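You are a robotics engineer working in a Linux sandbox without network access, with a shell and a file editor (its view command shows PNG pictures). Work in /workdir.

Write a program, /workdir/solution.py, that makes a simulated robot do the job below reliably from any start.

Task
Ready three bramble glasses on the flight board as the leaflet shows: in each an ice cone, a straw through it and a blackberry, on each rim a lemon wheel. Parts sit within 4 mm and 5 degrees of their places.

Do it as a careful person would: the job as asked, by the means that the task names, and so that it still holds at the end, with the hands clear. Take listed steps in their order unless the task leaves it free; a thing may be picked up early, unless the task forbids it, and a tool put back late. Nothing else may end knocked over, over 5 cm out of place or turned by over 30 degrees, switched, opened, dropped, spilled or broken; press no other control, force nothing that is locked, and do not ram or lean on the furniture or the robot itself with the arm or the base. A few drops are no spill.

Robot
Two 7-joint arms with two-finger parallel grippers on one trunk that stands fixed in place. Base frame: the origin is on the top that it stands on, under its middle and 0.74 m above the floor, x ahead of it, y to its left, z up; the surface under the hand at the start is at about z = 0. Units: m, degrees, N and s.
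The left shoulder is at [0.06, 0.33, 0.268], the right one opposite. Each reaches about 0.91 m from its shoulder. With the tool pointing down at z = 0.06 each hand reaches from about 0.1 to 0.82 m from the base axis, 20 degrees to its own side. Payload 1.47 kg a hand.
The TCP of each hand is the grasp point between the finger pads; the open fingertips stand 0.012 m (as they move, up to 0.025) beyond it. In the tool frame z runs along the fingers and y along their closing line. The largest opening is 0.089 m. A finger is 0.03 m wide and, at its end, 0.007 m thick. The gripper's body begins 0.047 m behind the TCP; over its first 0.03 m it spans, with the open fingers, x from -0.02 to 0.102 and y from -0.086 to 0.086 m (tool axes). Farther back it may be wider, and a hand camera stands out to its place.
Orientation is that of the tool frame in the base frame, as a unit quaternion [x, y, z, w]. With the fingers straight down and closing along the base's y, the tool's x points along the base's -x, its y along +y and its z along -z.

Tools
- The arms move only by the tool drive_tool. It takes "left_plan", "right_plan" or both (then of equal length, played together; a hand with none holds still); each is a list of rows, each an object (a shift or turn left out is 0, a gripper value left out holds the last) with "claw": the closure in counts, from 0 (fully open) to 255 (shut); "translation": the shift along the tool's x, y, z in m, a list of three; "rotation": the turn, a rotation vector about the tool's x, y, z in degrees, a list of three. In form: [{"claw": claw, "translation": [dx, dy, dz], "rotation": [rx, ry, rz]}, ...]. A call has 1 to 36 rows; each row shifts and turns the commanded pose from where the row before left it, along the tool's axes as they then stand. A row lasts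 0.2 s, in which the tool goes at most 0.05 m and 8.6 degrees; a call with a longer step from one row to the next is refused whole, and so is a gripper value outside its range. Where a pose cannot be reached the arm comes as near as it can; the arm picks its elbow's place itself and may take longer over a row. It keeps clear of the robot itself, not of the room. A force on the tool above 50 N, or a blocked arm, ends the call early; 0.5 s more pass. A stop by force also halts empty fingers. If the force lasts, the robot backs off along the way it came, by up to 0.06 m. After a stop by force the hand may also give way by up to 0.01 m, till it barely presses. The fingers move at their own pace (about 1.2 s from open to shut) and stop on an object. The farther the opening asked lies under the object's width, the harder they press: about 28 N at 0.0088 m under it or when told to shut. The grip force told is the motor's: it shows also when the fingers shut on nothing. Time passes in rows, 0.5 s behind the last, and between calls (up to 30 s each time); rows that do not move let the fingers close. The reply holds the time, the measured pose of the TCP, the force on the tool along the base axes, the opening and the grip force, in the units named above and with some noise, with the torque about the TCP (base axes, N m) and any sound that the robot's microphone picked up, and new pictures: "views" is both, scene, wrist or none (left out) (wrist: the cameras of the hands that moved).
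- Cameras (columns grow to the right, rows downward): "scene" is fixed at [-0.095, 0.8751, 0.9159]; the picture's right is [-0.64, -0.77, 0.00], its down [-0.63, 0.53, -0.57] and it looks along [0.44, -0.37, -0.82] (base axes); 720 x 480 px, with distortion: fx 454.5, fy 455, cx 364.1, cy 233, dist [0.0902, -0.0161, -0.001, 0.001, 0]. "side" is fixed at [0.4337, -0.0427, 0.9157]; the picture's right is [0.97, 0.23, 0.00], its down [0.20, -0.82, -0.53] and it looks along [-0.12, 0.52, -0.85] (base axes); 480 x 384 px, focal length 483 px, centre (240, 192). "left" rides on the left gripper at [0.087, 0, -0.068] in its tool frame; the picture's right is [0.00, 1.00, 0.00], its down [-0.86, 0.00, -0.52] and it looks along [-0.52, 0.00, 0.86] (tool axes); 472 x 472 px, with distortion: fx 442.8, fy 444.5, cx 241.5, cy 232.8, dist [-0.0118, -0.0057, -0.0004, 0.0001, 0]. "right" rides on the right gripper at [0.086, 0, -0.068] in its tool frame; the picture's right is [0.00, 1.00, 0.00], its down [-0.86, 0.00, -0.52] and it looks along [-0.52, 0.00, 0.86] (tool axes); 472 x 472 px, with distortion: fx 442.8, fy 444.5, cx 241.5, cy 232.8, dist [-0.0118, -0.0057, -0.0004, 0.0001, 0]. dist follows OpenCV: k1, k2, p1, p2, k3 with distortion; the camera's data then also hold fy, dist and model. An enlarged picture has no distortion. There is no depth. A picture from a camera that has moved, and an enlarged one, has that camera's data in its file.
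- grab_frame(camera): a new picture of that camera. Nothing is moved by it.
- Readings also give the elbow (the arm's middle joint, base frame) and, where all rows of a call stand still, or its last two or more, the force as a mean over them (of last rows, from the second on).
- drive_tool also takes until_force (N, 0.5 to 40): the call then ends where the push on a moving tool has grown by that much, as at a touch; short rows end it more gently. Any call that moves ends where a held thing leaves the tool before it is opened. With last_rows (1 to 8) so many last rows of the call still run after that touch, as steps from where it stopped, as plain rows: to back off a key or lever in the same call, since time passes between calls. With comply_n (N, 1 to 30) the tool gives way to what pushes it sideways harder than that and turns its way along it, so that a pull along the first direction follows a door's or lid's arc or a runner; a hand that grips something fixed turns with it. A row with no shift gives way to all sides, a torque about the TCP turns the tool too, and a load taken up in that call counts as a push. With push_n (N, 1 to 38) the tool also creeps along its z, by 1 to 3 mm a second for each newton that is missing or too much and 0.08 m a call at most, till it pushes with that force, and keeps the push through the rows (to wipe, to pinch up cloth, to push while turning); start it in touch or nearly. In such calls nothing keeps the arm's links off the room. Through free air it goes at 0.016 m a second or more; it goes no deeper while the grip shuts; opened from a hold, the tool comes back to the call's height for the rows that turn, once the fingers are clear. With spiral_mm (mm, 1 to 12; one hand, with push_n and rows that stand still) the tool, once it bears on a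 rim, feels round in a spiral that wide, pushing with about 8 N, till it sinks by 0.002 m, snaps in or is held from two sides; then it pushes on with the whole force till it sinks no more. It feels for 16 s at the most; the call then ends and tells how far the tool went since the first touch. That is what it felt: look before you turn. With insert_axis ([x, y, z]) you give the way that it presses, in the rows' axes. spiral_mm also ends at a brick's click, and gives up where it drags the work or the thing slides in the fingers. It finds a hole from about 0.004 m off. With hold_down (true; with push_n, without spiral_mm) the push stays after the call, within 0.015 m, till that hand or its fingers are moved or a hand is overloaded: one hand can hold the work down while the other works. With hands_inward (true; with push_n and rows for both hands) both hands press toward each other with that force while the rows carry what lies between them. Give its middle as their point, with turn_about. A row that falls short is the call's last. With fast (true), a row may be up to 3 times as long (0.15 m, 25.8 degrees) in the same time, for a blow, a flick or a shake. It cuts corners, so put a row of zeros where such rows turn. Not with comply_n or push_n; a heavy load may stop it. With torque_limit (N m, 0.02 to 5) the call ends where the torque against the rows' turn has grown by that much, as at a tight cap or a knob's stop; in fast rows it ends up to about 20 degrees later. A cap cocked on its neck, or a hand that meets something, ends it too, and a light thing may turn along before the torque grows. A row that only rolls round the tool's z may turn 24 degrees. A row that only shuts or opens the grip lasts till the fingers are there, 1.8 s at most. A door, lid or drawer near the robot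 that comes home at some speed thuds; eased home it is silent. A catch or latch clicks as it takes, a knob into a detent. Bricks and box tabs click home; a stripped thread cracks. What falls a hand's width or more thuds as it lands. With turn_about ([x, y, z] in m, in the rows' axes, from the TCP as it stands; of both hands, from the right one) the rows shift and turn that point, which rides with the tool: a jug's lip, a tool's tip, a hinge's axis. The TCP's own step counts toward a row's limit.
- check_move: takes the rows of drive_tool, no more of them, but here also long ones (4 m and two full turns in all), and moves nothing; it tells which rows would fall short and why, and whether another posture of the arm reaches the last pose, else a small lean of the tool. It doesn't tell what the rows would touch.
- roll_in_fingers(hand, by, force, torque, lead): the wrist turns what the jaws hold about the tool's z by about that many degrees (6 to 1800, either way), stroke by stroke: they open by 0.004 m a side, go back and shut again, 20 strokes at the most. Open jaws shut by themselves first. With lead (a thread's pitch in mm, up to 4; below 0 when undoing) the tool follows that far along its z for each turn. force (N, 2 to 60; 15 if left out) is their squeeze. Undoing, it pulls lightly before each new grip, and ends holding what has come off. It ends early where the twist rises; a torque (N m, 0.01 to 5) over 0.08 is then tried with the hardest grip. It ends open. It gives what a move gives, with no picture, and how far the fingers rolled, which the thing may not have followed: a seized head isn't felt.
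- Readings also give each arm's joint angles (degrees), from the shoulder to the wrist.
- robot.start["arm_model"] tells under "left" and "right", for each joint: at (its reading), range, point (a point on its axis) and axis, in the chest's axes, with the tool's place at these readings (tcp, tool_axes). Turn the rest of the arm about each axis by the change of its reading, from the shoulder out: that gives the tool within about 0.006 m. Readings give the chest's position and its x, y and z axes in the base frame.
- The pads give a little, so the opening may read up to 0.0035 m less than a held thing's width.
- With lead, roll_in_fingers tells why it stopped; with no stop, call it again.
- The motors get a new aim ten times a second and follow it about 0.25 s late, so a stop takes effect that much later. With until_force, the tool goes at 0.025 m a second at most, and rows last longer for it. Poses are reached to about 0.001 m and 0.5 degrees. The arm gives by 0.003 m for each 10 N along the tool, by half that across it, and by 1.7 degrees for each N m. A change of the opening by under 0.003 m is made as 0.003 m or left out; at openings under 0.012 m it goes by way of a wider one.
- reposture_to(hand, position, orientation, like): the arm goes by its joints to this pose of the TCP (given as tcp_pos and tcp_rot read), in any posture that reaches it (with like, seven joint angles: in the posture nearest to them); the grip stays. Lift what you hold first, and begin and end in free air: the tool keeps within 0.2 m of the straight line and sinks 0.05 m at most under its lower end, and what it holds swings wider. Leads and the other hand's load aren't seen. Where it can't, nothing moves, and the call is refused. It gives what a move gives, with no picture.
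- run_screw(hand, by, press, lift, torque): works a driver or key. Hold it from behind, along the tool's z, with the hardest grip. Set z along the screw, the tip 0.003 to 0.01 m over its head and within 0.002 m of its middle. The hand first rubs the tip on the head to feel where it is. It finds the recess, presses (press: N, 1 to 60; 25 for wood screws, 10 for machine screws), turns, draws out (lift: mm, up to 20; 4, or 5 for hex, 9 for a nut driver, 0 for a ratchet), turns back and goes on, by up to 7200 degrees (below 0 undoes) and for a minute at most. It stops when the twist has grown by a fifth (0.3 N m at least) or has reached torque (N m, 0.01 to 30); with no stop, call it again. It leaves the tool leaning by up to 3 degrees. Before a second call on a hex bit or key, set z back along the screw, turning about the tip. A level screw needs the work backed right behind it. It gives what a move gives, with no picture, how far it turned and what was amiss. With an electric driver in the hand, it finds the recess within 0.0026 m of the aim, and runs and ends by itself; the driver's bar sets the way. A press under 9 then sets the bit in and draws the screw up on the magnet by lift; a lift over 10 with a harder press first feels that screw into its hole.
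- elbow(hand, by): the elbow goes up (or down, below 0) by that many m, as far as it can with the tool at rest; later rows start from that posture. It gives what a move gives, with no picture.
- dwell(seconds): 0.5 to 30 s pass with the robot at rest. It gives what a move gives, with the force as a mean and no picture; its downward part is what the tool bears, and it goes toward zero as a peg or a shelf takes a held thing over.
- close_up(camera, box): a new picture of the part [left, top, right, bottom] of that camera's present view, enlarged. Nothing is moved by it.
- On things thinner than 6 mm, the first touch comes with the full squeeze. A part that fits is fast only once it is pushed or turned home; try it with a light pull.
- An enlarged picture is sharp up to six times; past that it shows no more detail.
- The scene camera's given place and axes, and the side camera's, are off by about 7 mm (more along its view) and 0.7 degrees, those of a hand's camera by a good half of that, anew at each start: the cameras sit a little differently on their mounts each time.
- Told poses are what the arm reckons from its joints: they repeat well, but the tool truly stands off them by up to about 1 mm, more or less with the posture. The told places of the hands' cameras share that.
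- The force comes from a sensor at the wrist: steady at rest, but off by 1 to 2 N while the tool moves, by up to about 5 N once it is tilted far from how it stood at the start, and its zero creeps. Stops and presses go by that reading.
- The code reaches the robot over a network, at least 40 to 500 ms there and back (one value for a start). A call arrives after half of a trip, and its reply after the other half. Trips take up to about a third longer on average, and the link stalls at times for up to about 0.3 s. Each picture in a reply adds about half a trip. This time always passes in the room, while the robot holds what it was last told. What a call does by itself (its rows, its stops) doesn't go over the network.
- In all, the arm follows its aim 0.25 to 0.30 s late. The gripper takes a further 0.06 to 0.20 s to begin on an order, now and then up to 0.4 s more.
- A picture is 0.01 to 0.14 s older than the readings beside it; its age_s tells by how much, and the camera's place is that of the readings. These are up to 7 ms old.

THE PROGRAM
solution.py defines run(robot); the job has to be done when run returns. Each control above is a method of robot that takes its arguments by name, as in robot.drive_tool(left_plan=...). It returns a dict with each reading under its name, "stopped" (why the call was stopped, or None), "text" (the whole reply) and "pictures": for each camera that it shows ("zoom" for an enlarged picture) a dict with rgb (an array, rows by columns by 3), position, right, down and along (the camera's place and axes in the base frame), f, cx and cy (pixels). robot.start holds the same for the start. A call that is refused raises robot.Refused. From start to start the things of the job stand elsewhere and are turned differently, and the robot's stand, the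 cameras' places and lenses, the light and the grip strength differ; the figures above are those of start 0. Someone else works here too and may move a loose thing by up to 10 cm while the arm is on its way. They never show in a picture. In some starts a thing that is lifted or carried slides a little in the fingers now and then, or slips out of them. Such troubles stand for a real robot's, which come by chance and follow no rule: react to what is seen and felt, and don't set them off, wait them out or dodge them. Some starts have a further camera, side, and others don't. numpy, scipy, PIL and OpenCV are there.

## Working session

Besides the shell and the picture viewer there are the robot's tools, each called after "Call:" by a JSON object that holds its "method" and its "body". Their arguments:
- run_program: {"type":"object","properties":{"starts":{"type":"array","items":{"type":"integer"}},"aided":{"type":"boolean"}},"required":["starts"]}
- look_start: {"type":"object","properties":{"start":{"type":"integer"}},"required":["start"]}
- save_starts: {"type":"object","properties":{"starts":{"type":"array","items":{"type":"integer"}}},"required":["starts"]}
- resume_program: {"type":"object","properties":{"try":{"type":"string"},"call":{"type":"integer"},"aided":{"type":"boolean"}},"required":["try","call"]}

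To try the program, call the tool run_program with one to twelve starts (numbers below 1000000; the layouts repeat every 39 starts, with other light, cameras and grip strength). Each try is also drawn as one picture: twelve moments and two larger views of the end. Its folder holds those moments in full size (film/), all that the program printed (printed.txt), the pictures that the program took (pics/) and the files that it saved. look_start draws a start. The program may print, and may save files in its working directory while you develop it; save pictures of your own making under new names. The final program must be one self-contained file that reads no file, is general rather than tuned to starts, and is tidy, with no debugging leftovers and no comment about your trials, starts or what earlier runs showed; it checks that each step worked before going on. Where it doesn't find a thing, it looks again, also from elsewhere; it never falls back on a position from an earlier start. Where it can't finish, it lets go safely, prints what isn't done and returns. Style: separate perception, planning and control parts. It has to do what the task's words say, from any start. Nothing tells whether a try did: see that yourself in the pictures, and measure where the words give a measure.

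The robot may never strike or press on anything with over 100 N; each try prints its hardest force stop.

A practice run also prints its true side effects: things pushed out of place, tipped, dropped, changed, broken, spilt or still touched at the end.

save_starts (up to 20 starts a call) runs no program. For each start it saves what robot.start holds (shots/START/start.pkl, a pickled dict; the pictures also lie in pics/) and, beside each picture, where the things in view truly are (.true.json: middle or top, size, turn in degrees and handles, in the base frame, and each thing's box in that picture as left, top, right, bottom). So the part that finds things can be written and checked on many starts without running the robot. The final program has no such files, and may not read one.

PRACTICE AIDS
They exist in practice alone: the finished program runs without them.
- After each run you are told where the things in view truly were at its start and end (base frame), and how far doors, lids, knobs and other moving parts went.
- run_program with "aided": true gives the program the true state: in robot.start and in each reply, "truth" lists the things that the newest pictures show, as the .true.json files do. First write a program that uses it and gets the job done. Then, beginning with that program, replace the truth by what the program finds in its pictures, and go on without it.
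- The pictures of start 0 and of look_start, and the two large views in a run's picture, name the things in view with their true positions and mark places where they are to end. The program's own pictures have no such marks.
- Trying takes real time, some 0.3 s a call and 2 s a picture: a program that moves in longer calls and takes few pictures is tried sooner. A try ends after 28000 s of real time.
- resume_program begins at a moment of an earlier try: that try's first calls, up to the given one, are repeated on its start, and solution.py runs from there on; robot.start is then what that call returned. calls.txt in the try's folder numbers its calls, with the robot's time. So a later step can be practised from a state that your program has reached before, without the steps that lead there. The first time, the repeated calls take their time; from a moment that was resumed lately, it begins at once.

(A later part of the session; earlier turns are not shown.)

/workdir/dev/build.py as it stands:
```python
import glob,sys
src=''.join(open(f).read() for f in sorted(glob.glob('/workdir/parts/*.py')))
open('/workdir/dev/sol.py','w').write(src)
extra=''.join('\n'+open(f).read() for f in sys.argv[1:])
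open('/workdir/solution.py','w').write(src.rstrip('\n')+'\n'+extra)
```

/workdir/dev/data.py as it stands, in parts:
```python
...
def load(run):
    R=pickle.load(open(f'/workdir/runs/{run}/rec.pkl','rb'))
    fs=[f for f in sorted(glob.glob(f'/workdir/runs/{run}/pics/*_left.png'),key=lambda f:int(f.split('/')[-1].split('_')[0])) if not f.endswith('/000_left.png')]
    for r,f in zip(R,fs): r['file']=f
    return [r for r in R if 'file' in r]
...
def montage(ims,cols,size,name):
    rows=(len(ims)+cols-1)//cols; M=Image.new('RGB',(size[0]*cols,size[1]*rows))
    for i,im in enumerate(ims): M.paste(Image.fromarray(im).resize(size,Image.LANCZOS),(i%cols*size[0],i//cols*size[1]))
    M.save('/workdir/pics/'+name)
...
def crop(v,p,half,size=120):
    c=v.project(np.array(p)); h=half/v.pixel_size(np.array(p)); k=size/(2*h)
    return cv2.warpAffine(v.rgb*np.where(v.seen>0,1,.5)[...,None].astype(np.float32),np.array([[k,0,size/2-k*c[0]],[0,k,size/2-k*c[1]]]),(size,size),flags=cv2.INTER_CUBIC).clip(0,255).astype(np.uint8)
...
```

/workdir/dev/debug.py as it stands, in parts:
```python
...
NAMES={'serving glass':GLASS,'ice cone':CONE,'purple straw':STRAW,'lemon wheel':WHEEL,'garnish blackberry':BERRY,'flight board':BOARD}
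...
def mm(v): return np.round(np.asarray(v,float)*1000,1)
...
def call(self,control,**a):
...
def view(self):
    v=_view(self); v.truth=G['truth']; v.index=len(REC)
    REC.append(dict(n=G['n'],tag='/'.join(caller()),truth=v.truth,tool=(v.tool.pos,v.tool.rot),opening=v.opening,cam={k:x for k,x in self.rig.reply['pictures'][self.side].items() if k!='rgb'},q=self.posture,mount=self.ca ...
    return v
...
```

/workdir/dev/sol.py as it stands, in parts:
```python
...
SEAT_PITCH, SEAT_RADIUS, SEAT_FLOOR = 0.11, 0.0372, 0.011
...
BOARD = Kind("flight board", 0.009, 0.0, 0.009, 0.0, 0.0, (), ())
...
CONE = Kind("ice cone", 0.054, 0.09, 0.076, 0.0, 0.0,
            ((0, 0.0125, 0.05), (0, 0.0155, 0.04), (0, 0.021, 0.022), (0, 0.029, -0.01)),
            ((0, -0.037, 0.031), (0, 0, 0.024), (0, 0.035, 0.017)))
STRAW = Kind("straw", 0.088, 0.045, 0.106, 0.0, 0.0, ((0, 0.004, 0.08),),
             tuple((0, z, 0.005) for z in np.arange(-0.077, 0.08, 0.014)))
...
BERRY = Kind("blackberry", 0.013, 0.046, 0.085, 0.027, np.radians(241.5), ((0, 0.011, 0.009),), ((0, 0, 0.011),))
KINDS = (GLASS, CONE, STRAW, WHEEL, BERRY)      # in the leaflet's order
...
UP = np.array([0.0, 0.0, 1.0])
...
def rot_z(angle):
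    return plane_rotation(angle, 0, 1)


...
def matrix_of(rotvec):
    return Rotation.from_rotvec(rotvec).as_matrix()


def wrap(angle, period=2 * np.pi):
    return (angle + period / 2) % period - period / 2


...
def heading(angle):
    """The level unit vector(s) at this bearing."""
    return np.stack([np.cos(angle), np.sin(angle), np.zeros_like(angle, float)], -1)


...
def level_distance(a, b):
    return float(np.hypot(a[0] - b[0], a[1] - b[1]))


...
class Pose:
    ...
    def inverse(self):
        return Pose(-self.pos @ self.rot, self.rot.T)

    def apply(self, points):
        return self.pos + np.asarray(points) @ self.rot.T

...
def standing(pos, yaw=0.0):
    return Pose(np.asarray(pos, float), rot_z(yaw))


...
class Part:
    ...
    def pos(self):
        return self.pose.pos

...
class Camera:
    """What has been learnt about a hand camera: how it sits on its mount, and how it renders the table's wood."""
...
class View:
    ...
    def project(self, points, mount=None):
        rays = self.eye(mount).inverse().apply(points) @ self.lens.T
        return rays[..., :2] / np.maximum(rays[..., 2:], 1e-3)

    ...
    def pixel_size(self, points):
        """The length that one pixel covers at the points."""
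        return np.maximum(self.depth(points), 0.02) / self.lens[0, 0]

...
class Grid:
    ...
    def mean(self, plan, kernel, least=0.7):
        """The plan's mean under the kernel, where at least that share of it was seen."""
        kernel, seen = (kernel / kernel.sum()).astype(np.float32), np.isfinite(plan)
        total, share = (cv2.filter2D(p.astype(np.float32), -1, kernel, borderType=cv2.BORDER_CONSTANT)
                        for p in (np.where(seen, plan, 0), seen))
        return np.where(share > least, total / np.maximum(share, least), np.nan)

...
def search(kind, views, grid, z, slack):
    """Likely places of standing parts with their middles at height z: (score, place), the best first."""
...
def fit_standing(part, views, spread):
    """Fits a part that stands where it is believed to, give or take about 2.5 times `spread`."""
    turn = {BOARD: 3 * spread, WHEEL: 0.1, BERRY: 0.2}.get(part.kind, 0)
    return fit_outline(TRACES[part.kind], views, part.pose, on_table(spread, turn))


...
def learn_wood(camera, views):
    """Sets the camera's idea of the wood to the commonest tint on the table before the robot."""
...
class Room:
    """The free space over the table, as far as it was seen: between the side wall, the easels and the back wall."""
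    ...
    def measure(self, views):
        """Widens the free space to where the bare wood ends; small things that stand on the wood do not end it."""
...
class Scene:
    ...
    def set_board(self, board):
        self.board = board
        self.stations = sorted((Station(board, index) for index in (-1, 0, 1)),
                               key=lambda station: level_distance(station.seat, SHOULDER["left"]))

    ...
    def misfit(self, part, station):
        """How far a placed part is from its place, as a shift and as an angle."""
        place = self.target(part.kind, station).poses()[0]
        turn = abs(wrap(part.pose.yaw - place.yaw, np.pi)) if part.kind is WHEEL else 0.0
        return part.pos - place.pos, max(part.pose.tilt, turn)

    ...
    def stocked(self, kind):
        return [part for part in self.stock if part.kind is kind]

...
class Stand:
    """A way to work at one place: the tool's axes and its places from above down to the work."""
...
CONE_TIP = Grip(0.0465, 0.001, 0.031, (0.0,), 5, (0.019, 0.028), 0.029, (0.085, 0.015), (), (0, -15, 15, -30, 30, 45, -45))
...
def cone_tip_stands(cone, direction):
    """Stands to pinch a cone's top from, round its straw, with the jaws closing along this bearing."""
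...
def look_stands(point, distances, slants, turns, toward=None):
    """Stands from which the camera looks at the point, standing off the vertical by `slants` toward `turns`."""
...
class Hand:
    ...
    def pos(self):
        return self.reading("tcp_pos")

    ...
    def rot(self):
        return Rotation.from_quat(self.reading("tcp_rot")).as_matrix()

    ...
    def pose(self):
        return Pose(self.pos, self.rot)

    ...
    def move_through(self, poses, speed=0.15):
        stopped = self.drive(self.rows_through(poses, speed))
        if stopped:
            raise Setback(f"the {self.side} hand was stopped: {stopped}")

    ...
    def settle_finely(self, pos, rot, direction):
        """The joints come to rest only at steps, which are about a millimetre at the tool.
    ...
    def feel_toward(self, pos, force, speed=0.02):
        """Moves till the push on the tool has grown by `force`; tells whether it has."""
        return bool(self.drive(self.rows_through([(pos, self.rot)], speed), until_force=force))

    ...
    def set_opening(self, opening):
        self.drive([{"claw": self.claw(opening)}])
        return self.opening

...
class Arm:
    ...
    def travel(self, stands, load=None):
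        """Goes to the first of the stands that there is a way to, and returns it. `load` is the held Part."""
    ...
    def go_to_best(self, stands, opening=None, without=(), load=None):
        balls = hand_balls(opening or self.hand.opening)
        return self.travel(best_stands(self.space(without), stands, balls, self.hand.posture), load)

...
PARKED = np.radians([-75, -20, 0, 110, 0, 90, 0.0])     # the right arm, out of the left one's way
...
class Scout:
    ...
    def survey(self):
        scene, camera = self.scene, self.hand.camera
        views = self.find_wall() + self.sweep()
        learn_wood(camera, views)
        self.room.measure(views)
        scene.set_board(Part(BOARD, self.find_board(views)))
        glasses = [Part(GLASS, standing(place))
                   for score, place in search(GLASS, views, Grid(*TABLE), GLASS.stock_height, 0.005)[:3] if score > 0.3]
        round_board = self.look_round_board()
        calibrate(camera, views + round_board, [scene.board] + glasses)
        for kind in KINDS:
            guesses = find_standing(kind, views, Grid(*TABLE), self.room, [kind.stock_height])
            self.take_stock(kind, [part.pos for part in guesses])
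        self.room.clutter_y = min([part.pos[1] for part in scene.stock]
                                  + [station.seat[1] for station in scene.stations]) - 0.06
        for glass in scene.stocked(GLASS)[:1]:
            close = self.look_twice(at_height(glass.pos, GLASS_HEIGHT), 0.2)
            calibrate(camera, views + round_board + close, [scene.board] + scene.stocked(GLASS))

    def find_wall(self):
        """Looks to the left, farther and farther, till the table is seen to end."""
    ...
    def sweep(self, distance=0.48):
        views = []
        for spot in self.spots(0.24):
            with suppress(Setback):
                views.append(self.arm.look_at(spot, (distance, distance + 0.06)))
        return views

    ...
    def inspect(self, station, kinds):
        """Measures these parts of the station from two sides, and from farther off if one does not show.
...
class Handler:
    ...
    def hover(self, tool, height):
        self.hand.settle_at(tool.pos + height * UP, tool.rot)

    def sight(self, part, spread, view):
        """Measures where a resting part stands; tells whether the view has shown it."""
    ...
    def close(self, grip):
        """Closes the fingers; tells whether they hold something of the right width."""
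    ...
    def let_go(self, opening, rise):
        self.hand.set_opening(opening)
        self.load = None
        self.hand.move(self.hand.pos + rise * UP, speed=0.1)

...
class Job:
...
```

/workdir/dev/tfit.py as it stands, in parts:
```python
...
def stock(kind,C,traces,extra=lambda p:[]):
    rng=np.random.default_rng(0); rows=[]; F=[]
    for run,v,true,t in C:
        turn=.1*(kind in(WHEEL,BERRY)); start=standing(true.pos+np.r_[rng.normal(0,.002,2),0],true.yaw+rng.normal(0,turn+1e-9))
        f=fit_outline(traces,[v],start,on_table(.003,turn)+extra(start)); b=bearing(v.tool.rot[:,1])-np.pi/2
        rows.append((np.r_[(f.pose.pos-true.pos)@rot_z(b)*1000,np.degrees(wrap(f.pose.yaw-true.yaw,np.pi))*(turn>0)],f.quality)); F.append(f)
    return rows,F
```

Call:
{"method": "run_program", "body": {"starts": [10,11,13,15], "aided": true}}

```text
start 10: the program ran to its end; ended at 999 s after 831 calls; force stops 0; side effects: none; picture: runs/045_start10/film.png
truly, at the start (base frame, m): flight board middle [0.291, 0.016, 0.009], turned -103.0 degrees; serving glass middle [0.085, 0.206, 0.048], turned 173.0 degrees; ice cone middle [0.268, -0.225, 0.054], turned -89.0 degrees; purple straw middle [0.231, -0.319, 0.088], turned -99.0 degrees; garnish blackberry middle [0.461, -0.006, 0.013], turned -15.0 degrees; lemon wheel middle [0.469, 0.164, 0.032], turned -17.0 degrees; serving glass middle [0.427, 0.394, 0.048], turned 110.0 degrees; ice cone middle [0.358, -0.224, 0.054], turned -19.0 degrees; purple straw middle [0.275, -0.326, 0.088], turned -99.0 degrees; garnish blackberry middle [0.456, -0.051, 0.013], turned -6.0 degrees; lemon wheel middle [0.456, 0.121, 0.032], turned -17.0 degrees; serving glass middle [0.246, 0.358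, 0.048], turned 73.0 degrees; ice cone middle [0.448, -0.222, 0.054], turned 51.0 degrees; purple straw middle [0.32, -0.334, 0.088], turned -99.0 degrees; garnish blackberry middle [0.452, -0.097, 0.013], turned 3.0 degrees; lemon wheel middle [0.443, 0.078, 0.032], turned -17.0 degrees
truly, at the end (base frame, m): flight board middle [0.291, 0.016, 0.009], turned -103.0 degrees; serving glass middle [0.291, 0.016, 0.059], turned 144.0 degrees; ice cone middle [0.29, 0.016, 0.076], turned -72.0 degrees; purple straw middle [0.318, 0.123, 0.106], turned -115.0 degrees; garnish blackberry middle [0.299, 0.143, 0.075], turned 45.0 degrees; lemon wheel middle [0.28, -0.127, 0.105], turned -68.0 degrees; serving glass middle [0.266, -0.091, 0.059], turned 87.0 degrees; ice cone middle [0.318, 0.123, 0.076], turned 28.0 degrees; purple straw middle [0.289, 0.016, 0.106], turned -10.0 degrees; garnish blackberry middle [0.274, 0.037, 0.084], turned 41.0 degrees; lemon wheel middle [0.304, -0.021, 0.105], turned -69.0 degrees; serving glass middle [0.317, 0.124, 0.059], turned 12.0 degrees; ice cone middle [0.266, -0.091, 0.076], turned 37.0 degrees; purple straw middle [0.265, -0.09, 0.106], turned -141.0 degrees; garnish blackberry middle [0.244, -0.075, 0.084], turned 53.0 degrees; lemon wheel middle [0.332, 0.088, 0.105], turned -69.0 degrees

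start 11: the program ran to its end; ended at 1260 s after 938 calls; force stops 0; side effects: none; picture: runs/045_start11/film.png
truly, at the start (base frame, m): flight board middle [0.326, 0.033, 0.009], turned 92.0 degrees; serving glass middle [0.099, 0.211, 0.048], turned 16.0 degrees; ice cone middle [0.28, -0.205, 0.054], turned -93.0 degrees; purple straw middle [0.233, -0.345, 0.088], turned -105.0 degrees; garnish blackberry middle [0.453, -0.01, 0.013], turned -5.0 degrees; lemon wheel middle [0.445, 0.189, 0.032], turned -8.0 degrees; serving glass middle [0.485, 0.289, 0.048], turned 101.0 degrees; ice cone middle [0.37, -0.21, 0.054], turned -23.0 degrees; purple straw middle [0.277, -0.356, 0.088], turned -105.0 degrees; garnish blackberry middle [0.457, -0.055, 0.013], turned 4.0 degrees; lemon wheel middle [0.438, 0.144, 0.032], turned -8.0 degrees; serving glass middle [0.245, 0.382, 0.048], turned 18.0 degrees; ice cone middle [0.46, -0.214, 0.054], turned 47.0 degrees; purple straw middle [0.32, -0.368, 0.088], turned -105.0 degrees; garnish blackberry middle [0.461, -0.101, 0.013], turned 13.0 degrees; lemon wheel middle [0.432, 0.099, 0.032], turned -8.0 degrees
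truly, at the end (base frame, m): flight board middle [0.326, 0.032, 0.009], turned 92.0 degrees; serving glass middle [0.326, 0.032, 0.059], turned -12.0 degrees; ice cone middle [0.325, 0.142, 0.076], turned -42.0 degrees; purple straw middle [0.323, 0.142, 0.106], turned -133.0 degrees; garnish blackberry middle [0.301, 0.155, 0.081], turned 62.0 degrees; lemon wheel middle [0.353, -0.111, 0.105], turned -54.0 degrees; serving glass middle [0.325, 0.143, 0.059], turned 73.0 degrees; ice cone middle [0.326, 0.033, 0.076], turned -8.0 degrees; purple straw middle [0.326, 0.032, 0.106], turned -128.0 degrees; garnish blackberry middle [0.302, 0.043, 0.084], turned 67.0 degrees; lemon wheel middle [0.347, 0.111, 0.105], turned -54.0 degrees; serving glass middle [0.33, -0.079, 0.059], turned -54.0 degrees; ice cone middle [0.33, -0.08, 0.076], turned 49.0 degrees; purple straw middle [0.33, -0.08, 0.106], turned -148.0 degrees; garnish blackberry middle [0.306, -0.067, 0.084], turned 65.0 degrees; lemon wheel middle [0.348, 0.0, 0.105], turned -54.0 degrees

start 13: the program ran to its end; ended at 1217 s after 956 calls; force stops 0; side effects: none; picture: runs/045_start13/film.png
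truly, at the start (base frame, m): flight board middle [0.239, 0.056, 0.009], turned 108.0 degrees; serving glass middle [0.219, 0.318, 0.048], turned -91.0 degrees; ice cone middle [0.199, -0.212, 0.054], turned -89.0 degrees; purple straw middle [0.386, -0.314, 0.088], turned -122.0 degrees; garnish blackberry middle [0.418, 0.012, 0.013], turned -18.0 degrees; lemon wheel middle [0.444, 0.174, 0.032], turned -22.0 degrees; serving glass middle [0.458, 0.285, 0.048], turned -55.0 degrees; ice cone middle [0.289, -0.21, 0.054], turned -19.0 degrees; purple straw middle [0.425, -0.338, 0.088], turned -122.0 degrees; garnish blackberry middle [0.412, -0.033, 0.013], turned -9.0 degrees; lemon wheel middle [0.427, 0.133, 0.032], turned -22.0 degrees; serving glass middle [0.38, 0.415, 0.048], turned 19.0 degrees; ice cone middle [0.379, -0.209, 0.054], turned 51.0 degrees; purple straw middle [0.463, -0.361, 0.088], turned -122.0 degrees; garnish blackberry middle [0.406, -0.079, 0.013], turned 0.0 degrees; lemon wheel middle [0.41, 0.091, 0.032], turned -22.0 degrees
truly, at the end (base frame, m): flight board middle [0.239, 0.056, 0.009], turned 108.0 degrees; serving glass middle [0.207, 0.159, 0.059], turned -122.0 degrees; ice cone middle [0.206, 0.159, 0.076], turned -86.0 degrees; purple straw middle [0.205, 0.159, 0.106], turned -160.0 degrees; garnish blackberry middle [0.181, 0.164, 0.087], turned -101.0 degrees; lemon wheel middle [0.302, -0.072, 0.105], turned -38.0 degrees; serving glass middle [0.239, 0.057, 0.059], turned -62.0 degrees; ice cone middle [0.24, 0.056, 0.076], turned 26.0 degrees; purple straw middle [0.24, 0.058, 0.106], turned -37.0 degrees; garnish blackberry middle [0.214, 0.065, 0.088], turned 73.0 degrees; lemon wheel middle [0.27,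 0.033, 0.105], turned -39.0 degrees; serving glass middle [0.271, -0.048, 0.059], turned -12.0 degrees; ice cone middle [0.272, -0.047, 0.076], turned 8.0 degrees; purple straw middle [0.271, -0.047, 0.106], turned -58.0 degrees; garnish blackberry middle [0.245, -0.046, 0.08], turned -92.0 degrees; lemon wheel middle [0.238, 0.135, 0.105], turned -38.0 degrees

start 15: the program ran to its end; ended at 1777 s after 1175 calls; force stops 0; side effects: none; picture: runs/045_start15/film.png
truly, at the start (base frame, m): flight board middle [0.287, 0.066, 0.009], turned -96.0 degrees; serving glass middle [0.118, 0.153, 0.048], turned -101.0 degrees; ice cone middle [0.188, -0.171, 0.054], turned -91.0 degrees; purple straw middle [0.35, -0.301, 0.088], turned -97.0 degrees; garnish blackberry middle [0.41, 0.036, 0.013], turned -10.0 degrees; lemon wheel middle [0.415, 0.201, 0.032], turned -7.0 degrees; serving glass middle [0.221, 0.326, 0.048], turned 87.0 degrees; ice cone middle [0.278, -0.173, 0.054], turned -21.0 degrees; purple straw middle [0.394, -0.306, 0.088], turned -97.0 degrees; garnish blackberry middle [0.41, -0.01, 0.013], turned -1.0 degrees; lemon wheel middle [0.41, 0.156, 0.032], turned -7.0 degrees; serving glass middle [0.467, 0.372, 0.048], turned -26.0 degrees; ice cone middle [0.368, -0.174, 0.054], turned 49.0 degrees; purple straw middle [0.439, -0.311, 0.088], turned -97.0 degrees; garnish blackberry middle [0.41, -0.056, 0.013], turned 8.0 degrees; lemon wheel middle [0.405, 0.112, 0.032], turned -7.0 degrees
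truly, at the end (base frame, m): flight board middle [0.287, 0.065, 0.009], turned -96.0 degrees; serving glass middle [0.288, 0.064, 0.059], turned -129.0 degrees; ice cone middle [0.276, -0.046, 0.076], turned -81.0 degrees; purple straw middle [0.302, 0.175, 0.106], turned -5.0 degrees; garnish blackberry middle [0.282, 0.193, 0.082], turned 55.0 degrees; lemon wheel middle [0.295, -0.08, 0.105], turned -62.0 degrees; serving glass middle [0.301, 0.175, 0.059], turned 48.0 degrees; ice cone middle [0.301, 0.174, 0.076], turned 33.0 degrees; purple straw middle [0.287, 0.064, 0.106], turned -31.0 degrees; garnish blackberry middle [0.264, 0.076, 0.085], turned 64.0 degrees; lemon wheel middle [0.319, 0.141, 0.105], turned -62.0 degrees; serving glass middle [0.276, -0.046, 0.059], turned -44.0 degrees; ice cone middle [0.288, 0.064, 0.076], turned 58.0 degrees; purple straw middle [0.466, -0.394, 0.029], turned 174.0 degrees; garnish blackberry middle [0.254, -0.029, 0.08], turned 58.0 degrees; lemon wheel middle [0.306, 0.03, 0.105], turned -62.0 degrees
```

```bash
cd /workdir && bash dev/l.sh 045 | cut -c1-400; cat > dev/tlead.py <<'EOF'
import sys,glob,pickle,re,numpy as np
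for pre in sys.argv[1:]:
  for d in sorted(glob.glob('/workdir/runs/%s*'%pre)):
    E=pickle.load(open(d+'/end.pkl','rb'))
    a=E['board'][1]+E['direction']+np.radians(241.5); F=np.array([[np.cos(a),np.sin(a),0],[-np.sin(a),np.cos(a),0],[0,0,1]])
    out={}; hasberry=False
    for l in open(d+'/log.txt'):
        m=re.search(r'== ([a-z ]+) (-?\d)',l)
        if m: st=m.group(2); kind=m.group(1); o=out.setdefault(st,[]); o.append({'i':'','s':'|S','b':'|B'}.get(kind[0],''))
        vec=lambda s:F@np.array([float(x) for x in s.split()])
        if 'MISFIT' in l:
            for k,v in re.findall(r'(ice cone|blackberry) \[([^\]]*)\]',l):
                v=vec(v); o.append('c(%.1f %.1f)'%(v[0]+(0 if kind[0]=='b' else .4),v[1]) if k[0]=='i' else 'B(z %.1f t %.1f)'%(v[2],v[1]))
        m=re.search(r'SHIFT \[([^\]]*)\]',l)
        if m: o.append('>(%.1f %.1f)'%tuple(vec(m.group(1))[:2]))
    for st,o in out.items(): print(d[14:],st,*[x for x in o if x])
EOF
python3 dev/tlead.py 045; python3 dev/tberry.py 045; grep -h "skews" runs/045*/log.txt | tail -n 40 | awk '{$1="";print}' | sed 's/.*skews//' | uniq | tail -8
```

```text
## 045_start10
308 straw 1: <319 take a straw n/f> <330 TRUE straw ['[231 -319 88] 0', '[275 -326 88] 0', '[320 -334 88] 0']>
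416 straw -1: redo[-0.3 1.4 -0.2] 1 ice cone [-0.2 0.1 0.1] 0
end t=998 cpu 65
FINAL blackberry [4 2 -10] 22/-3 [3 3 -1] 30/-7 [-2 -2 -1] 26/5
## 045_start11
150 glass -1: <260 put a glass does not go into its place> <272 TRUE glass ['[326 33 59] 0', '[325 143 59] 0', '[329 -84 71] 3', '[329 -81 167] 3', '[329 -84 72] 3', '[326 32>
477 straw 0: redo[0.4 0.1 -0.5] 0 ice cone [0.2 -0.5 -0.6] 0 redo[0.2 -1.1 -0.3] 0 ice cone [0.2 0.2 -0.1] 0
end t=1259 cpu 59
FINAL blackberry [3 1 -4] 19/-1 [0 -1 -1] 19/4 [0 -1 -1] 19/2
## 045_start13
301 straw 1: redo[-0.4 0.1 -0.9] 0 ice cone [-0.2 -0.2 -0.9] 0
361 straw 0: redo[3.7 3. -0.6] 0 straw [-0.9 -1.2 -0.8] 1 redo[-0.2 -1.4 -0.8] 2 ice cone [-0.1 -0.3 -0.6] 0
720 blackberry 0: redo[0.6 -0.7 -0.6] 0 blackberry [1.7 2.2 2.2] 15
end t=1216 cpu 62
FINAL blackberry [2 -2 2] 38/-0 [2 4 3] 7/-6 [-1 -2 -5] 25/9
## 045_start15
203 ice cone 1: <218 take a ice cone n/f> <228 TRUE ice cone ['[188 -171 54] 0', '[278 -173 54] 0', '[368 -174 54] 0']> <239 take a ice cone n/f> <253 TRUE ice cone ['[188 -171 54] 0', '[278 -173 54] 0', '[368 -174 54] 0']>
373 straw 1: redo[1.2 -0.3 -0.3] 0 ice cone [0.6 -0.3 0.3] 0 redo[1.2 0. -0.4] 0 ice cone [0.1 -0.1 -0.1] 0
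471 straw 0: redo[-0.7 -0.7 -0.5] 0 ice cone [0.2 0.1 0.1] 0
532 straw -1: <585 put a straw does not go into its place> <594 TRUE straw ['[302 175 106] 0', '[287 64 106] 0', '[278 -41 216] 0', '[278 -40 244] 0', '[279 -41 216] 0', '[27> <601 take a straw n/f> <645 TRUE straw ['[302 175 106] 0', '[287 64 106] 0', '[466 -394 29] 109']> <652 take a straw n/f> <696 TRUE straw ['[302 175 106] 0', '[287 64 106] 0', '[466 -394 29] 109']> <703 take a straw n/f> ...
end t=1776 cpu 87
FINAL straw [4 1 0] 0 [0 -1 0] 0 [12 108 0] 0
FINAL blackberry [6 3 -3] 41/-1 [-1 -4 0] 37/8 [1 0 -5] 38/2
045_start10 1 c(0.3 0.1) |S c(0.1 0.3) |B c(-1.8 0.2) B(z -10.7 t -1.9)
045_start10 0 c(0.7 -0.3) |S c(0.6 0.1) |B c(-0.1 0.1) B(z -2.4 t -3.6)
045_start10 -1 c(0.6 0.2) |S c(0.8 0.4) >(-0.4 -0.4) c(0.6 0.1) |B c(0.1 -0.1) B(z -2.2 t 2.4)
045_start11 1 c(0.6 0.7) |S c(0.6 0.9) |B c(-0.5 0.8) B(z -3.1 t -0.9)
045_start11 0 c(-0.1 0.2) |S c(-0.2 0.4) >(0.6 -0.4) c(-0.0 0.4) >(0.4 -0.4) c(0.3 -0.3) |B c(0.1 -0.3) B(z -0.8 t 0.9)
045_start11 -1 c(0.2 0.6) |S c(0.1 0.5) |B c(-0.1 0.5) B(z -1.1 t -0.2)
045_start13 1 c(0.7 0.6) |S c(0.8 0.6) >(-0.4 -0.6) c(0.6 0.2) |B c(0.1 0.1) B(z 1.5 t 0.1)
045_start13 0 c(0.5 0.1) |S c(0.5 0.1) c(-2.7 -3.6) >(3.1 3.6) c(0.4 0.3) |B c(0.1 0.5) B(z 6.4 t -2.8) >(-1.1 0.1) c(-0.6 0.6) B(z 2.7 t -2.6) >(-0.5 0.0) c(-0.7 0.6) B(z 2.2 t -2.5)
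045_start13 -1 c(0.4 -0.6) |S c(0.3 -0.6) |B c(-0.8 -0.7) B(z -4.4 t 3.2)
045_start15 1 c(-0.2 0.1) |S c(-0.8 0.0) >(1.2 -0.0) c(-0.3 -0.1) >(0.7 0.1) c(0.3 0.0) |B c(-0.6 0.1) B(z -5.4 t -3.5)
045_start15 0 c(-0.1 0.7) |S c(0.6 2.5) >(-0.2 -2.5) c(0.3 -0.2) |B c(0.2 -0.2) B(z -1.3 t 3.4)
045_start15 -1 c(-0.4 -0.1) |S |B c(-0.9 -0.3) B(z -4.9 t -1.8)
045_start10 z.rad  15 cam -1 held  -0  -0  43 cone   0   0 |  -1  -2 -10 t22 c  -1   0
045_start10 z.rad  14 cam -1 held   1   1  43 cone   1   1 |  -0  -4  -1 t30 c   1   1
045_start10 z.rad  14 cam -1 held   1  -0  44 cone   1   1 |   0   3  -1 t26 c   0   0
045_start11 z.rad  15 cam -1 held  -0   0  44 cone   0   1 |  -0   0  -4 t19 c  -0   1
045_start11 z.rad  15 cam -1 held   1  -0  44 cone   1  -0 |  -1   1  -1 t19 c   0  -1
045_start11 z.rad  15 cam -1 held  -0   0  43 cone   1   0 |  -0   0  -1 t19 c  -0   1
045_start13 z.rad -45 cam -1 held   2  -1  39 cone   1   0 |  -1  -0   2 t38 c   1   0
045_start13 z.rad  15 cam -1 held   1  -1  43 cone   0   0 |  -1  -3   7 t13 c   0   0
045_start13 z.rad   0 cam +1 held  -0  -1  41 cone   0  -1 |  -1   3  -5 t25 c  -1  -1
045_start15 z.rad   0 cam +1 held  -1   2  41 cone   1   1 |  -1  -4  -3 t42 c  -1   1
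045_start15 z.rad  15 cam -1 held   1   1  43 cone   0   0 |  -0   4   0 t37 c   0   0
045_start15 z.rad -15 cam -1 held   2  -0  39 cone   0   0 |   1  -1  -5 t38 c   0   0
 [ 0.2 -0. 0.1]
 [ 0.2 -0. 0.1 -0.2]
 [0. 0.]
 [0. 0. 0.1]
 [0. 0. 0.1 0.5]
 [0.2 0.4 0.4]
 [0.2 0.4 0.4 0.5]
 [0.2 0.4 0.4 0.5 0.4]
```

```bash
cd /workdir && cat > dev/state.py <<'EOF'
# usage: state.py RUN CALL  -> dev/st.py (scene at that call, from the truth seen so far)
from data import *
import re,pprint
run,n=sys.argv[1],int(sys.argv[2])
R=load(run); cam=Camera(); cam.wood=R[-1]['wood']; cam.mount=R[-1]['mount']
room=Room(); room.measure([view(r,cam) for r in R if 'find_wall' in r['tag'] or 'sweep' in r['tag']][:14])
log=open(f'/workdir/runs/{run}/log.txt').read()
room.wall_y,room.back_x,room.clutter_y=map(float,re.search(r'room (\S+) (\S+) (\S+)',log).groups())
E=pickle.load(open(f'/workdir/runs/{run}/end.pkl','rb'))
T={}
for r in R:
    if r['n']>n: break
    for t in r['truth']:
        if t['name'] in NAMES and t['centre'][2]<NAMES[t['name']].final_height+.012:
            L=T.setdefault(t['name'],[]); L[:]=[o for o in L if level_distance(o['centre'],t['centre'])>.015]+[t]
parts=[]
for name,L in T.items():
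    k=NAMES[name]; on=[t for t in L if min(level_distance(t['centre'],E['board'][0]+i*SEAT_PITCH*heading(E['board'][1])) for i in(-1,0,1))<.045]
    off=[t for t in L if t not in on]
    parts+=[(k.name,t['centre'],t['yaw']) for t in on+(off[len(on)-3:] if len(on)<3 else [])]
S=dict(mount=cam.mount.tolist(),wood=cam.wood.tolist(),room=(room.wall_y,room.back_x,room.clutter_y,room.free_x.round(3).tolist()),board=(E['board'][0].tolist(),E['board'][1]),direction=E['direction'],parts=parts)
open('/workdir/dev/st.py','w').write('STATE='+repr(S)+'''
def restore(robot):
    j=Job(robot); s=j.scene; S=STATE; c=j.hand.camera; c.mount,c.wood=np.array(S['mount']),np.array(S['wood'])
    r=s.room; r.wall_y,r.back_x,r.clutter_y,f=S['room']; r.free_x=np.array(f)
    s.set_board(Part(BOARD,standing(*S['board']))); s.direction=S['direction']
    for name,c,yaw in S['parts']:
        k=[k for k in KINDS if k.name==name][0]; p=Part(k,standing(c,np.radians(yaw)))
        st=min(s.stations,key=lambda st:level_distance(st.seat,c))
        if level_distance(st.seat,c)<.045: st.parts[k]=p
        else: s.stock.append(p)
    return j
''')
print(len(parts),'parts')
EOF
cat > dev/exp9.py <<'EOF'
def turn_cone(self,station,angle):
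    hand,cone=self.hand,station.parts[CONE]; hand.set_opening(CONE_TIP.wide)
    close_by=[p for p in station.parts.values() if p.kind is not STRAW]
    stand=self.arm.go_to_best(cone_tip_stands(cone,self.scene.yaw+BERRY.bearing),without=close_by)
    grasp,across=standing(cone.pos).inverse()@Pose(stand.path[-1],stand.rot),stand.rot[:,1]
    self.hover(standing(cone.pos)@grasp,CONE_TIP.rises[-1]); self.sight(cone,.0007,hand.view())
    tool=standing(cone.pos-.0001*across)@grasp
    hand.feel_toward(tool.pos,3); hand.settle_finely(tool.pos,tool.rot,across); self.close(CONE_TIP)
    t=standing(cone.pos-.0001*across,angle)@grasp
    hand.move_through([(hand.pos+(t.pos-hand.pos)*k/6,matrix_of(UP*angle*k/6)@tool.rot) for k in range(1,7)],.02)
    self.let_go(CONE_TIP.loose,CONE_TIP.rises[0])
def _run(robot):
    j=restore(robot); s=j.scene; a=s.yaw+BERRY.bearing; F=rot_z(a).T
    def show(st,tag):
        j.scout.inspect(st,[CONE,BERRY]); b=st.parts[BERRY]
        T=[t for t in REC[-1]['truth']+REC[-2]['truth'] if 'berry' in t['name'] and level_distance(t['centre'],b.pos)<.01]
        print(st.index,tag,'cone',mm(F@s.misfit(st.parts[CONE],st)[0])[:2],'berry',mm(F@s.misfit(b,st)[0]),T and ('yaw %.0f'%np.degrees(wrap(np.radians(T[0]['yaw'])-a-np.pi/2,np.pi)),T[0]['tilt']))
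    for st in s.stations[::-1]:
        show(st,'start')
        sign=-np.sign((F@s.misfit(st.parts[BERRY],st)[0])[1])
        for ang in (10,10,-10):
            turn_cone(j.handler,st,np.radians(ang*sign)); show(st,'turn %d'%(ang*sign))
EOF
cd dev && python3 state.py 045_start10 831 && cd .. && python3 dev/build.py dev/debug.py dev/st.py dev/exp9.py; tail -2 runs/045_start10/calls.txt
```

```text
15 parts
830 998.8 s reposture_to
831 998.9 s grab_frame
```

Call:
{"method": "resume_program", "body": {"try": "045_start10", "call": 831, "aided": true}}

```text
start 10: the program ran to its end; ended at 1310 s after 216 calls; force stops 0; side effects: none; picture: runs/046_start10/film.png
truly, at the start (base frame, m): flight board middle [0.291, 0.016, 0.009], turned -103.0 degrees; serving glass middle [0.085, 0.206, 0.048], turned 173.0 degrees; ice cone middle [0.268, -0.225, 0.054], turned -89.0 degrees; purple straw middle [0.231, -0.319, 0.088], turned -99.0 degrees; garnish blackberry middle [0.461, -0.006, 0.013], turned -15.0 degrees; lemon wheel middle [0.469, 0.164, 0.032], turned -17.0 degrees; serving glass middle [0.427, 0.394, 0.048], turned 110.0 degrees; ice cone middle [0.358, -0.224, 0.054], turned -19.0 degrees; purple straw middle [0.275, -0.326, 0.088], turned -99.0 degrees; garnish blackberry middle [0.456, -0.051, 0.013], turned -6.0 degrees; lemon wheel middle [0.456, 0.121, 0.032], turned -17.0 degrees; serving glass middle [0.246, 0.358, 0.048], turned 73.0 degrees; ice cone middle [0.448, -0.222, 0.054], turned 51.0 degrees; purple straw middle [0.32, -0.334, 0.088], turned -99.0 degrees; garnish blackberry middle [0.452, -0.097, 0.013], turned 3.0 degrees; lemon wheel middle [0.443, 0.078, 0.032], turned -17.0 degrees
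truly, at the end (base frame, m): flight board middle [0.291, 0.016, 0.009], turned -103.0 degrees; serving glass middle [0.29, 0.016, 0.059], turned 144.0 degrees; ice cone middle [0.291, 0.012, 0.076], turned -62.0 degrees; purple straw middle [0.32, 0.122, 0.106], turned -114.0 degrees; garnish blackberry middle [0.299, 0.142, 0.066], turned 47.0 degrees; lemon wheel middle [0.281, -0.127, 0.105], turned -67.0 degrees; serving glass middle [0.266, -0.091, 0.059], turned 88.0 degrees; ice cone middle [0.321, 0.122, 0.076], turned 37.0 degrees; purple straw middle [0.29, 0.012, 0.106], turned -9.0 degrees; garnish blackberry middle [0.276, 0.038, 0.069], turned 43.0 degrees; lemon wheel middle [0.304, -0.021, 0.106], turned -70.0 degrees; serving glass middle [0.317, 0.124, 0.059], turned 12.0 degrees; ice cone middle [0.267, -0.093, 0.076], turned 28.0 degrees; purple straw middle [0.267, -0.092, 0.106], turned -141.0 degrees; garnish blackberry middle [0.244, -0.075, 0.072], turned 53.0 degrees; lemon wheel middle [0.335, 0.088, 0.105], turned -66.0 degrees
-1 start cone [0.2 0. ] berry [-0.1  2.5 -2.2] ('yaw 5', 26)
-1 turn -10 cone [-1.1  0.3] berry [-0.1  1.9 -5.4] ('yaw 5', 26)
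-1 turn -10 cone [-2.4  0.3] berry [ -0.4   2.  -10.7] ('yaw 6', 26)
-1 turn 10 cone [-3.   0.6] berry [  0.2   3.  -14.1] ('yaw 6', 26)
0 start cone [-0.1  0.1] berry [-1.3 -3.7 -2.8] ('yaw -7', 31)
0 turn 10 cone [-0.9  2. ] berry [-1.5 -4.3 -7.6] ('yaw -7', 37)
0 turn 10 cone [-1.9  3.6] berry [ -1.9  -4.6 -13.7] ('yaw -8', 38)
0 turn -10 cone [-2.9  2.3] berry [ -2.8  -5.  -16.6] ('yaw -5', 40)
1 start cone [-1.8  0.1] berry [ -1.5  -2.  -11.4] ('yaw -3', 23)
1 turn 10 cone [-3.  -0.5] berry [ -1.8  -0.8 -13.4] ('yaw -2', 19)
1 turn 10 cone [-3.3 -0.9] berry [ -1.7   0.2 -14.4] ('yaw -2', 18)
1 turn -10 cone [-4.  -0.9] berry [ -2.1  -1.  -19.3] ('yaw -1', 20)
```

```bash
cd /workdir && cat > dev/tfacet.py <<'EOF'
import sys,glob,pickle,numpy as np
rows=[]
for d in sorted(glob.glob('/workdir/runs/*')):
    if d[14:17]=='046': continue
    try: R=pickle.load(open(d+'/rec.pkl','rb'))
    except Exception: continue
    seen=[]
    for r in R:
        T=r.get('truth') or []
        for b in T:
            if 'berry' in b['name'] and .06<b['centre'][2]<.104:
                near=lambda n,l:[t for t in T if t['name']==n and np.hypot(*(np.array(t['centre'])-b['centre'])[:2])<l and .05<t['centre'][2]<.08]
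                g,c=near('serving glass',.033),near('ice cone',.033)
                if g and c and g[0]['centre'][2]>.055 and not any(np.hypot(*(np.array(s)-b['centre'])[:2])<.02 for s in seen):
                    seen.append(b['centre']); g,c=g[0],c[0]
                    ang=lambda t:np.degrees(np.arctan2(*(np.array(b['centre'])-t['centre'])[1::-1]))-t['yaw']
                    rows.append((d[14:],ang(g),ang(c),b['tilt'],b['centre'][2]))
print(len(rows))
A=np.radians([r[1:3] for r in rows])
for k,n in enumerate(('glass','cone')):
    print(n,[(N,round(abs(z),2),round(np.degrees(np.angle(z))/N,1)) for N in range(6,41) for z in [np.exp(1j*N*A[:,k]).mean()] if abs(z)>.2])
print(sorted(r[3] for r in rows))
pickle.dump(rows,open('/tmp/facet.pkl','wb'))
EOF
python3 dev/tfacet.py | sed 's/np.float64//g'
```

```text
Traceback (most recent call last):
  File "/workdir/dev/tfacet.py", line 9, in <module>
    T=r.get('truth') or []
      ^^^^^
AttributeError: 'tuple' object has no attribute 'get'
```

```bash
cd /workdir && sed -i "s/T=r.get('truth') or \[\]/T=isinstance(r,dict) and r.get('truth') or []/" dev/tfacet.py && python3 dev/tfacet.py | sed 's/np.float64//g'
```

```text
62
glass [(12, (0.21), (-8.6)), (17, (0.26), (-9.6))]
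cone [(9, (0.24), (13.5)), (12, (0.54), (-15.0)), (16, (0.22), (-4.4)), (21, (0.28), (-2.7)), (24, (0.25), (0.7)), (25, (0.22), (3.4)), (28, (0.2), (5.4))]
[8, 13, 18, 18, 18, 19, 19, 19, 19, 19, 19, 22, 22, 22, 23, 24, 24, 25, 25, 26, 26, 26, 26, 27, 27, 27, 28, 28, 30, 30, 30, 31, 32, 32, 34, 35, 36, 36, 37, 37, 37, 37, 38, 38, 38, 38, 38, 38, 38, 40, 42, 42, 43, 44, 45, 46, 47, 48, 54, 54, 58, 74]
```

```bash
cd /workdir && cat > /tmp/t.py <<'EOF'
import sys,glob,pickle,numpy as np
out=[]
for d in sorted(glob.glob('/workdir/runs/04[056]*')):
    R=pickle.load(open(d+'/rec.pkl','rb'))
    def rel(r):
        p,rot=r['tool']; c=[t for t in r['truth'] if t['name']=='ice cone' and np.hypot(*(np.array(t['centre'])-p)[:2])<.02]
        return c and round((c[0]['yaw']-np.degrees(np.arctan2(rot[1,1],rot[0,1])))%30)
    s=[]
    for i,r in enumerate(R[:-2]):
        if any(f[0]=='fit_gripped' and f[1]=='ice cone' for f in r['fits']) and r['opening']<.0285 and r['tag'].split('/')[0] in('take','shift_cone'):
            s.append('%s %s>%s>%s(%.1f)'%(r['tag'][0],rel(R[i-1]),rel(r),rel(R[i+1]),r['opening']*1000))
    print(d[14:],*s)
EOF
python3 /tmp/t.py
```

```text
040_start10
040_start11 t 18>17>17(28.1)
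040_start13
040_start14
040_start15 t 14>15>15(28.0)
040_start9
045_start10 s 4>4>4(22.7)
045_start11 s 20>20>20(22.8) s 3>4>4(23.1)
045_start13 s 19>19>19(22.3) s 16>18>18(22.9) s 14>13>13(22.9) s 12>12>12(22.3)
045_start15 s 6>6>6(22.7) s 27>27>27(22.7) s 8>7>7(22.7)
046_start10
```

```bash
cd /workdir/dev && cat > /tmp/t2.py <<'EOF'
import sys; sys.path.insert(0,'/workdir/dev')
from data import *
ims=[]
for run in ('045_start10','045_start13'):
    R=load(run); cam=Camera(); cam.wood=R[-1]['wood']; cam.mount=R[-1]['mount']
    for r in R:
        for name,k,a,b,q in r['fits']:
            if k=='ice cone' and name=='fit_standing' and r['tag'].startswith('take') and r['tool'][0][2]>.17 and len(ims)<6:
                ims.append(crop(view(r,cam),np.array(b[0]),.055,400))
montage(ims,3,(400,400),'m1.png')
EOF
python3 /tmp/t2.py
```

```text
(no output)
```

View /workdir/pics/m1.png

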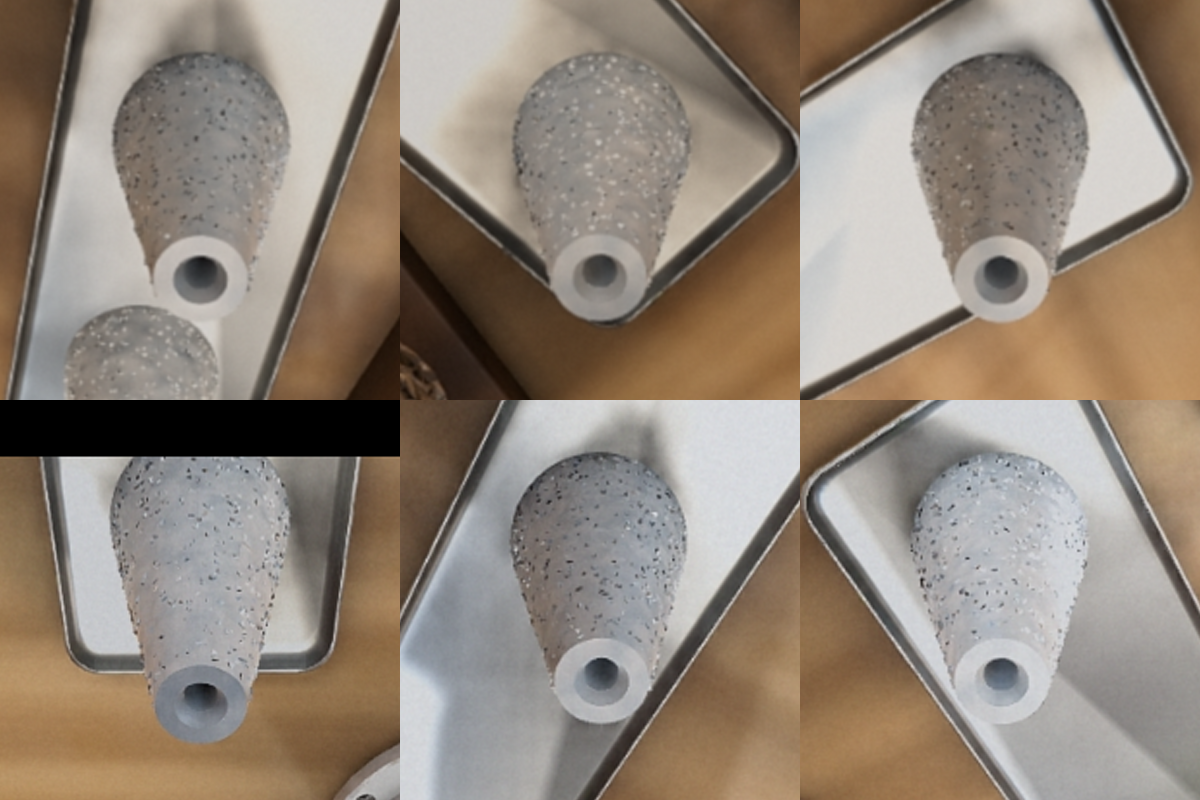

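```bash
cd /workdir && cat > dev/tdrift.py <<'EOF'
import sys,glob,pickle,numpy as np
def near(T,name,p,lim=.06):
    c=[t for t in T if t['name']==name and np.hypot(*(np.array(t['centre'])-p)[:2])<lim]
    return min(c,key=lambda t:np.linalg.norm(np.array(t['centre'])-p)) if c else None
rows=[]
for pre in sys.argv[1:]:
  for d in sorted(glob.glob('/workdir/runs/%s*'%pre)):
    try: R=pickle.load(open(d+'/rec.pkl','rb')); E=pickle.load(open(d+'/end.pkl','rb'))
    except Exception: continue
    a=E['board'][1]+E['direction']+np.radians(241.5); F=np.array([[np.cos(a),np.sin(a),0],[-np.sin(a),np.cos(a),0],[0,0,1]])
    for i,r in enumerate(R[:-2]):
        if r['tag'].startswith('put/') and any(f[1]=='blackberry' for f in r['fits']) and 'inspect' in R[i+1]['tag']:
            p,rot=r['tool']; b=near(r['truth'],'garnish blackberry',p); T=R[i+2]['truth']+R[i+1]['truth']
            g=near(T,'serving glass',p,.05); c=near(T,'ice cone',p,.05)
            if not(b and g and c): continue
            b2=near(T,'garnish blackberry',np.array(g['centre'])+[0,0,.026],.045)
            if not b2: continue
            L=lambda t:F@(np.array(t['centre'])-g['centre'])*1000
            w=lambda x,P:(x+P/2)%P-P/2
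            rel=lambda t,P:w(t['yaw']+P/2-np.degrees(a+np.arctan2(L(b)[1]-L(t)[1],L(b)[0]-L(t)[0])),P)
            rows.append((rel(c,30),L(b2)[1]-L(b)[1],L(b)[0]-27,b2['centre'][2]*1000-85-4.4*L(c)[0],w(b['yaw']-np.degrees(a)-90,180),w(b2['yaw']-np.degrees(a)-90,180),b2['tilt'],rel(g,360/16),d[14:]))
print('facet_deg drift heldrad zres yaw0 yaw1 tilt')
for r in sorted(rows): print('%5.0f %5.1f %5.1f %5.1f %4.0f %4.0f %3d'%r[:7],r[8])
EOF
python3 dev/tdrift.py 038 039 040 045
```

```text
facet_deg drift heldrad zres yaw0 yaw1 tilt
  -15   2.5   1.3   0.0   14    9  37 045_start15
  -15   2.0   5.6   2.4   -5    7  32 040_start13
  -12  -3.1   6.7  -0.3   -8   -8  27 040_start13
  -12  -2.7  -1.0   1.0  -11   -7  24 040_start14
  -11  -6.4  -0.7  -0.5   -7   -0  42 045_start15
   -6   0.9   4.1  -1.2   -2   -2  18 040_start10
   -6  -4.0   4.8  -4.6   -9   -9  26 040_start10
   -5  -2.3   0.6   7.0   -9   -7  13 045_start13
   -5  -2.1  -0.1  -3.8   -0   -3  22 045_start10
   -4  -1.4   5.6  -0.9   -7   -0  37 040_start11
   -4  -2.8   4.1   2.8  -11   -2   8 040_start15
   -1  -1.1   2.4  -5.0   -0    3  38 045_start15
    1   0.9  -0.2  -0.8   -9    1  23 040_start14
    1   1.0   7.2  -1.5    1   -0  28 040_start9
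    1   1.2  -0.8  -3.8  -10   -2  26 040_start9
    1   0.0  -0.2  -2.0    2   -1  19 045_start11
    1   0.9   3.4  -0.8   -7    3  27 040_start11
    2   0.6   1.6  -2.3    6   -0  38 045_start13
    2   1.6   4.1  -0.5   -3    1  19 040_start10
    2   0.0  -0.2   1.0   -2    2  19 045_start11
    3   1.3   1.2  -3.0   -1    4  19 045_start11
    3   3.9  -0.3  -1.5   -0    9  25 045_start13
    4  -4.8   5.4   1.7  -12   -6  38 040_start15
    4   4.4   4.3  -2.8   -0    7  38 040_start11
    4   2.9   1.3  -1.0   -8    5  26 045_start10
    4   1.7   2.1  -4.8  -15    8  25 039_start1
    5   1.5   4.4  -0.4   -5   -2  36 040_start9
    8   1.1   6.8  -1.9    6   -2  36 040_start15
   10  -1.1  -1.5   1.0  -23    3  18 039_start8
   14   1.7   1.6   1.5   -7   -1  27 039_start1
   15  -4.9   0.7  -4.3  -11   -7  30 045_start10
```

```bash
cd /workdir && cat > dev/exp10.py <<'EOF'
def _run(robot):
    j=Job(robot); h=j.hand; s=j.scene; Z=[]
    j.spare_arm.travel([Stand(None, [], posture=PARKED)]); V=j.scout.find_wall()+j.scout.sweep(); learn_wood(h.camera,V); s.room.measure(V)
    T={}
    for r in REC:
        for t in r['truth']:
            if t['name'] in NAMES and t['name']!='flight board': T[tuple(t['centre'])]=t
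    s.stock=[Part(NAMES[t['name']],standing(t['centre'],np.radians(t['yaw']))) for t in T.values()]
    s.room.clutter_y=min(p.pos[1] for p in s.stock)-.06
    h.set_opening(.05)
    for cone in s.stocked(CONE):
        top=cone.pose.apply(.05*UP)
        for slant,d in ((0,.2),(0.25,.16),(.5,.14)):
            try: j.arm.go_to_best(look_stands(top,(d,d+.03),(slant,),np.radians(np.arange(0,360,30.))))
            except Setback: continue
            v=h.view(); f=fit_standing(cone,[v],.003); c=v.project(f.pose.apply(.05*UP)); k=max(39,.014/v.pixel_size(top))
            r=h.rig.call('close_up',camera='left',box=[int(c[0]-k),int(c[1]-k),int(c[0]+k),int(c[1]+k)])
            if not Z: print(r['text'][:600],{k:x for k,x in r['pictures']['zoom'].items() if k!='rgb'},r['pictures']['zoom']['rgb'].shape,REC[-1]['cam'])
            Z.append(dict(pic=r['pictures']['zoom'],rec=len(REC)-1,pos=f.pose.pos,yaw=cone.pose.yaw,slant=slant))
    pickle.dump(Z,open('zoom.pkl','wb'))
EOF
python3 dev/build.py dev/debug.py dev/exp10.py
```

```text
(no output)
```

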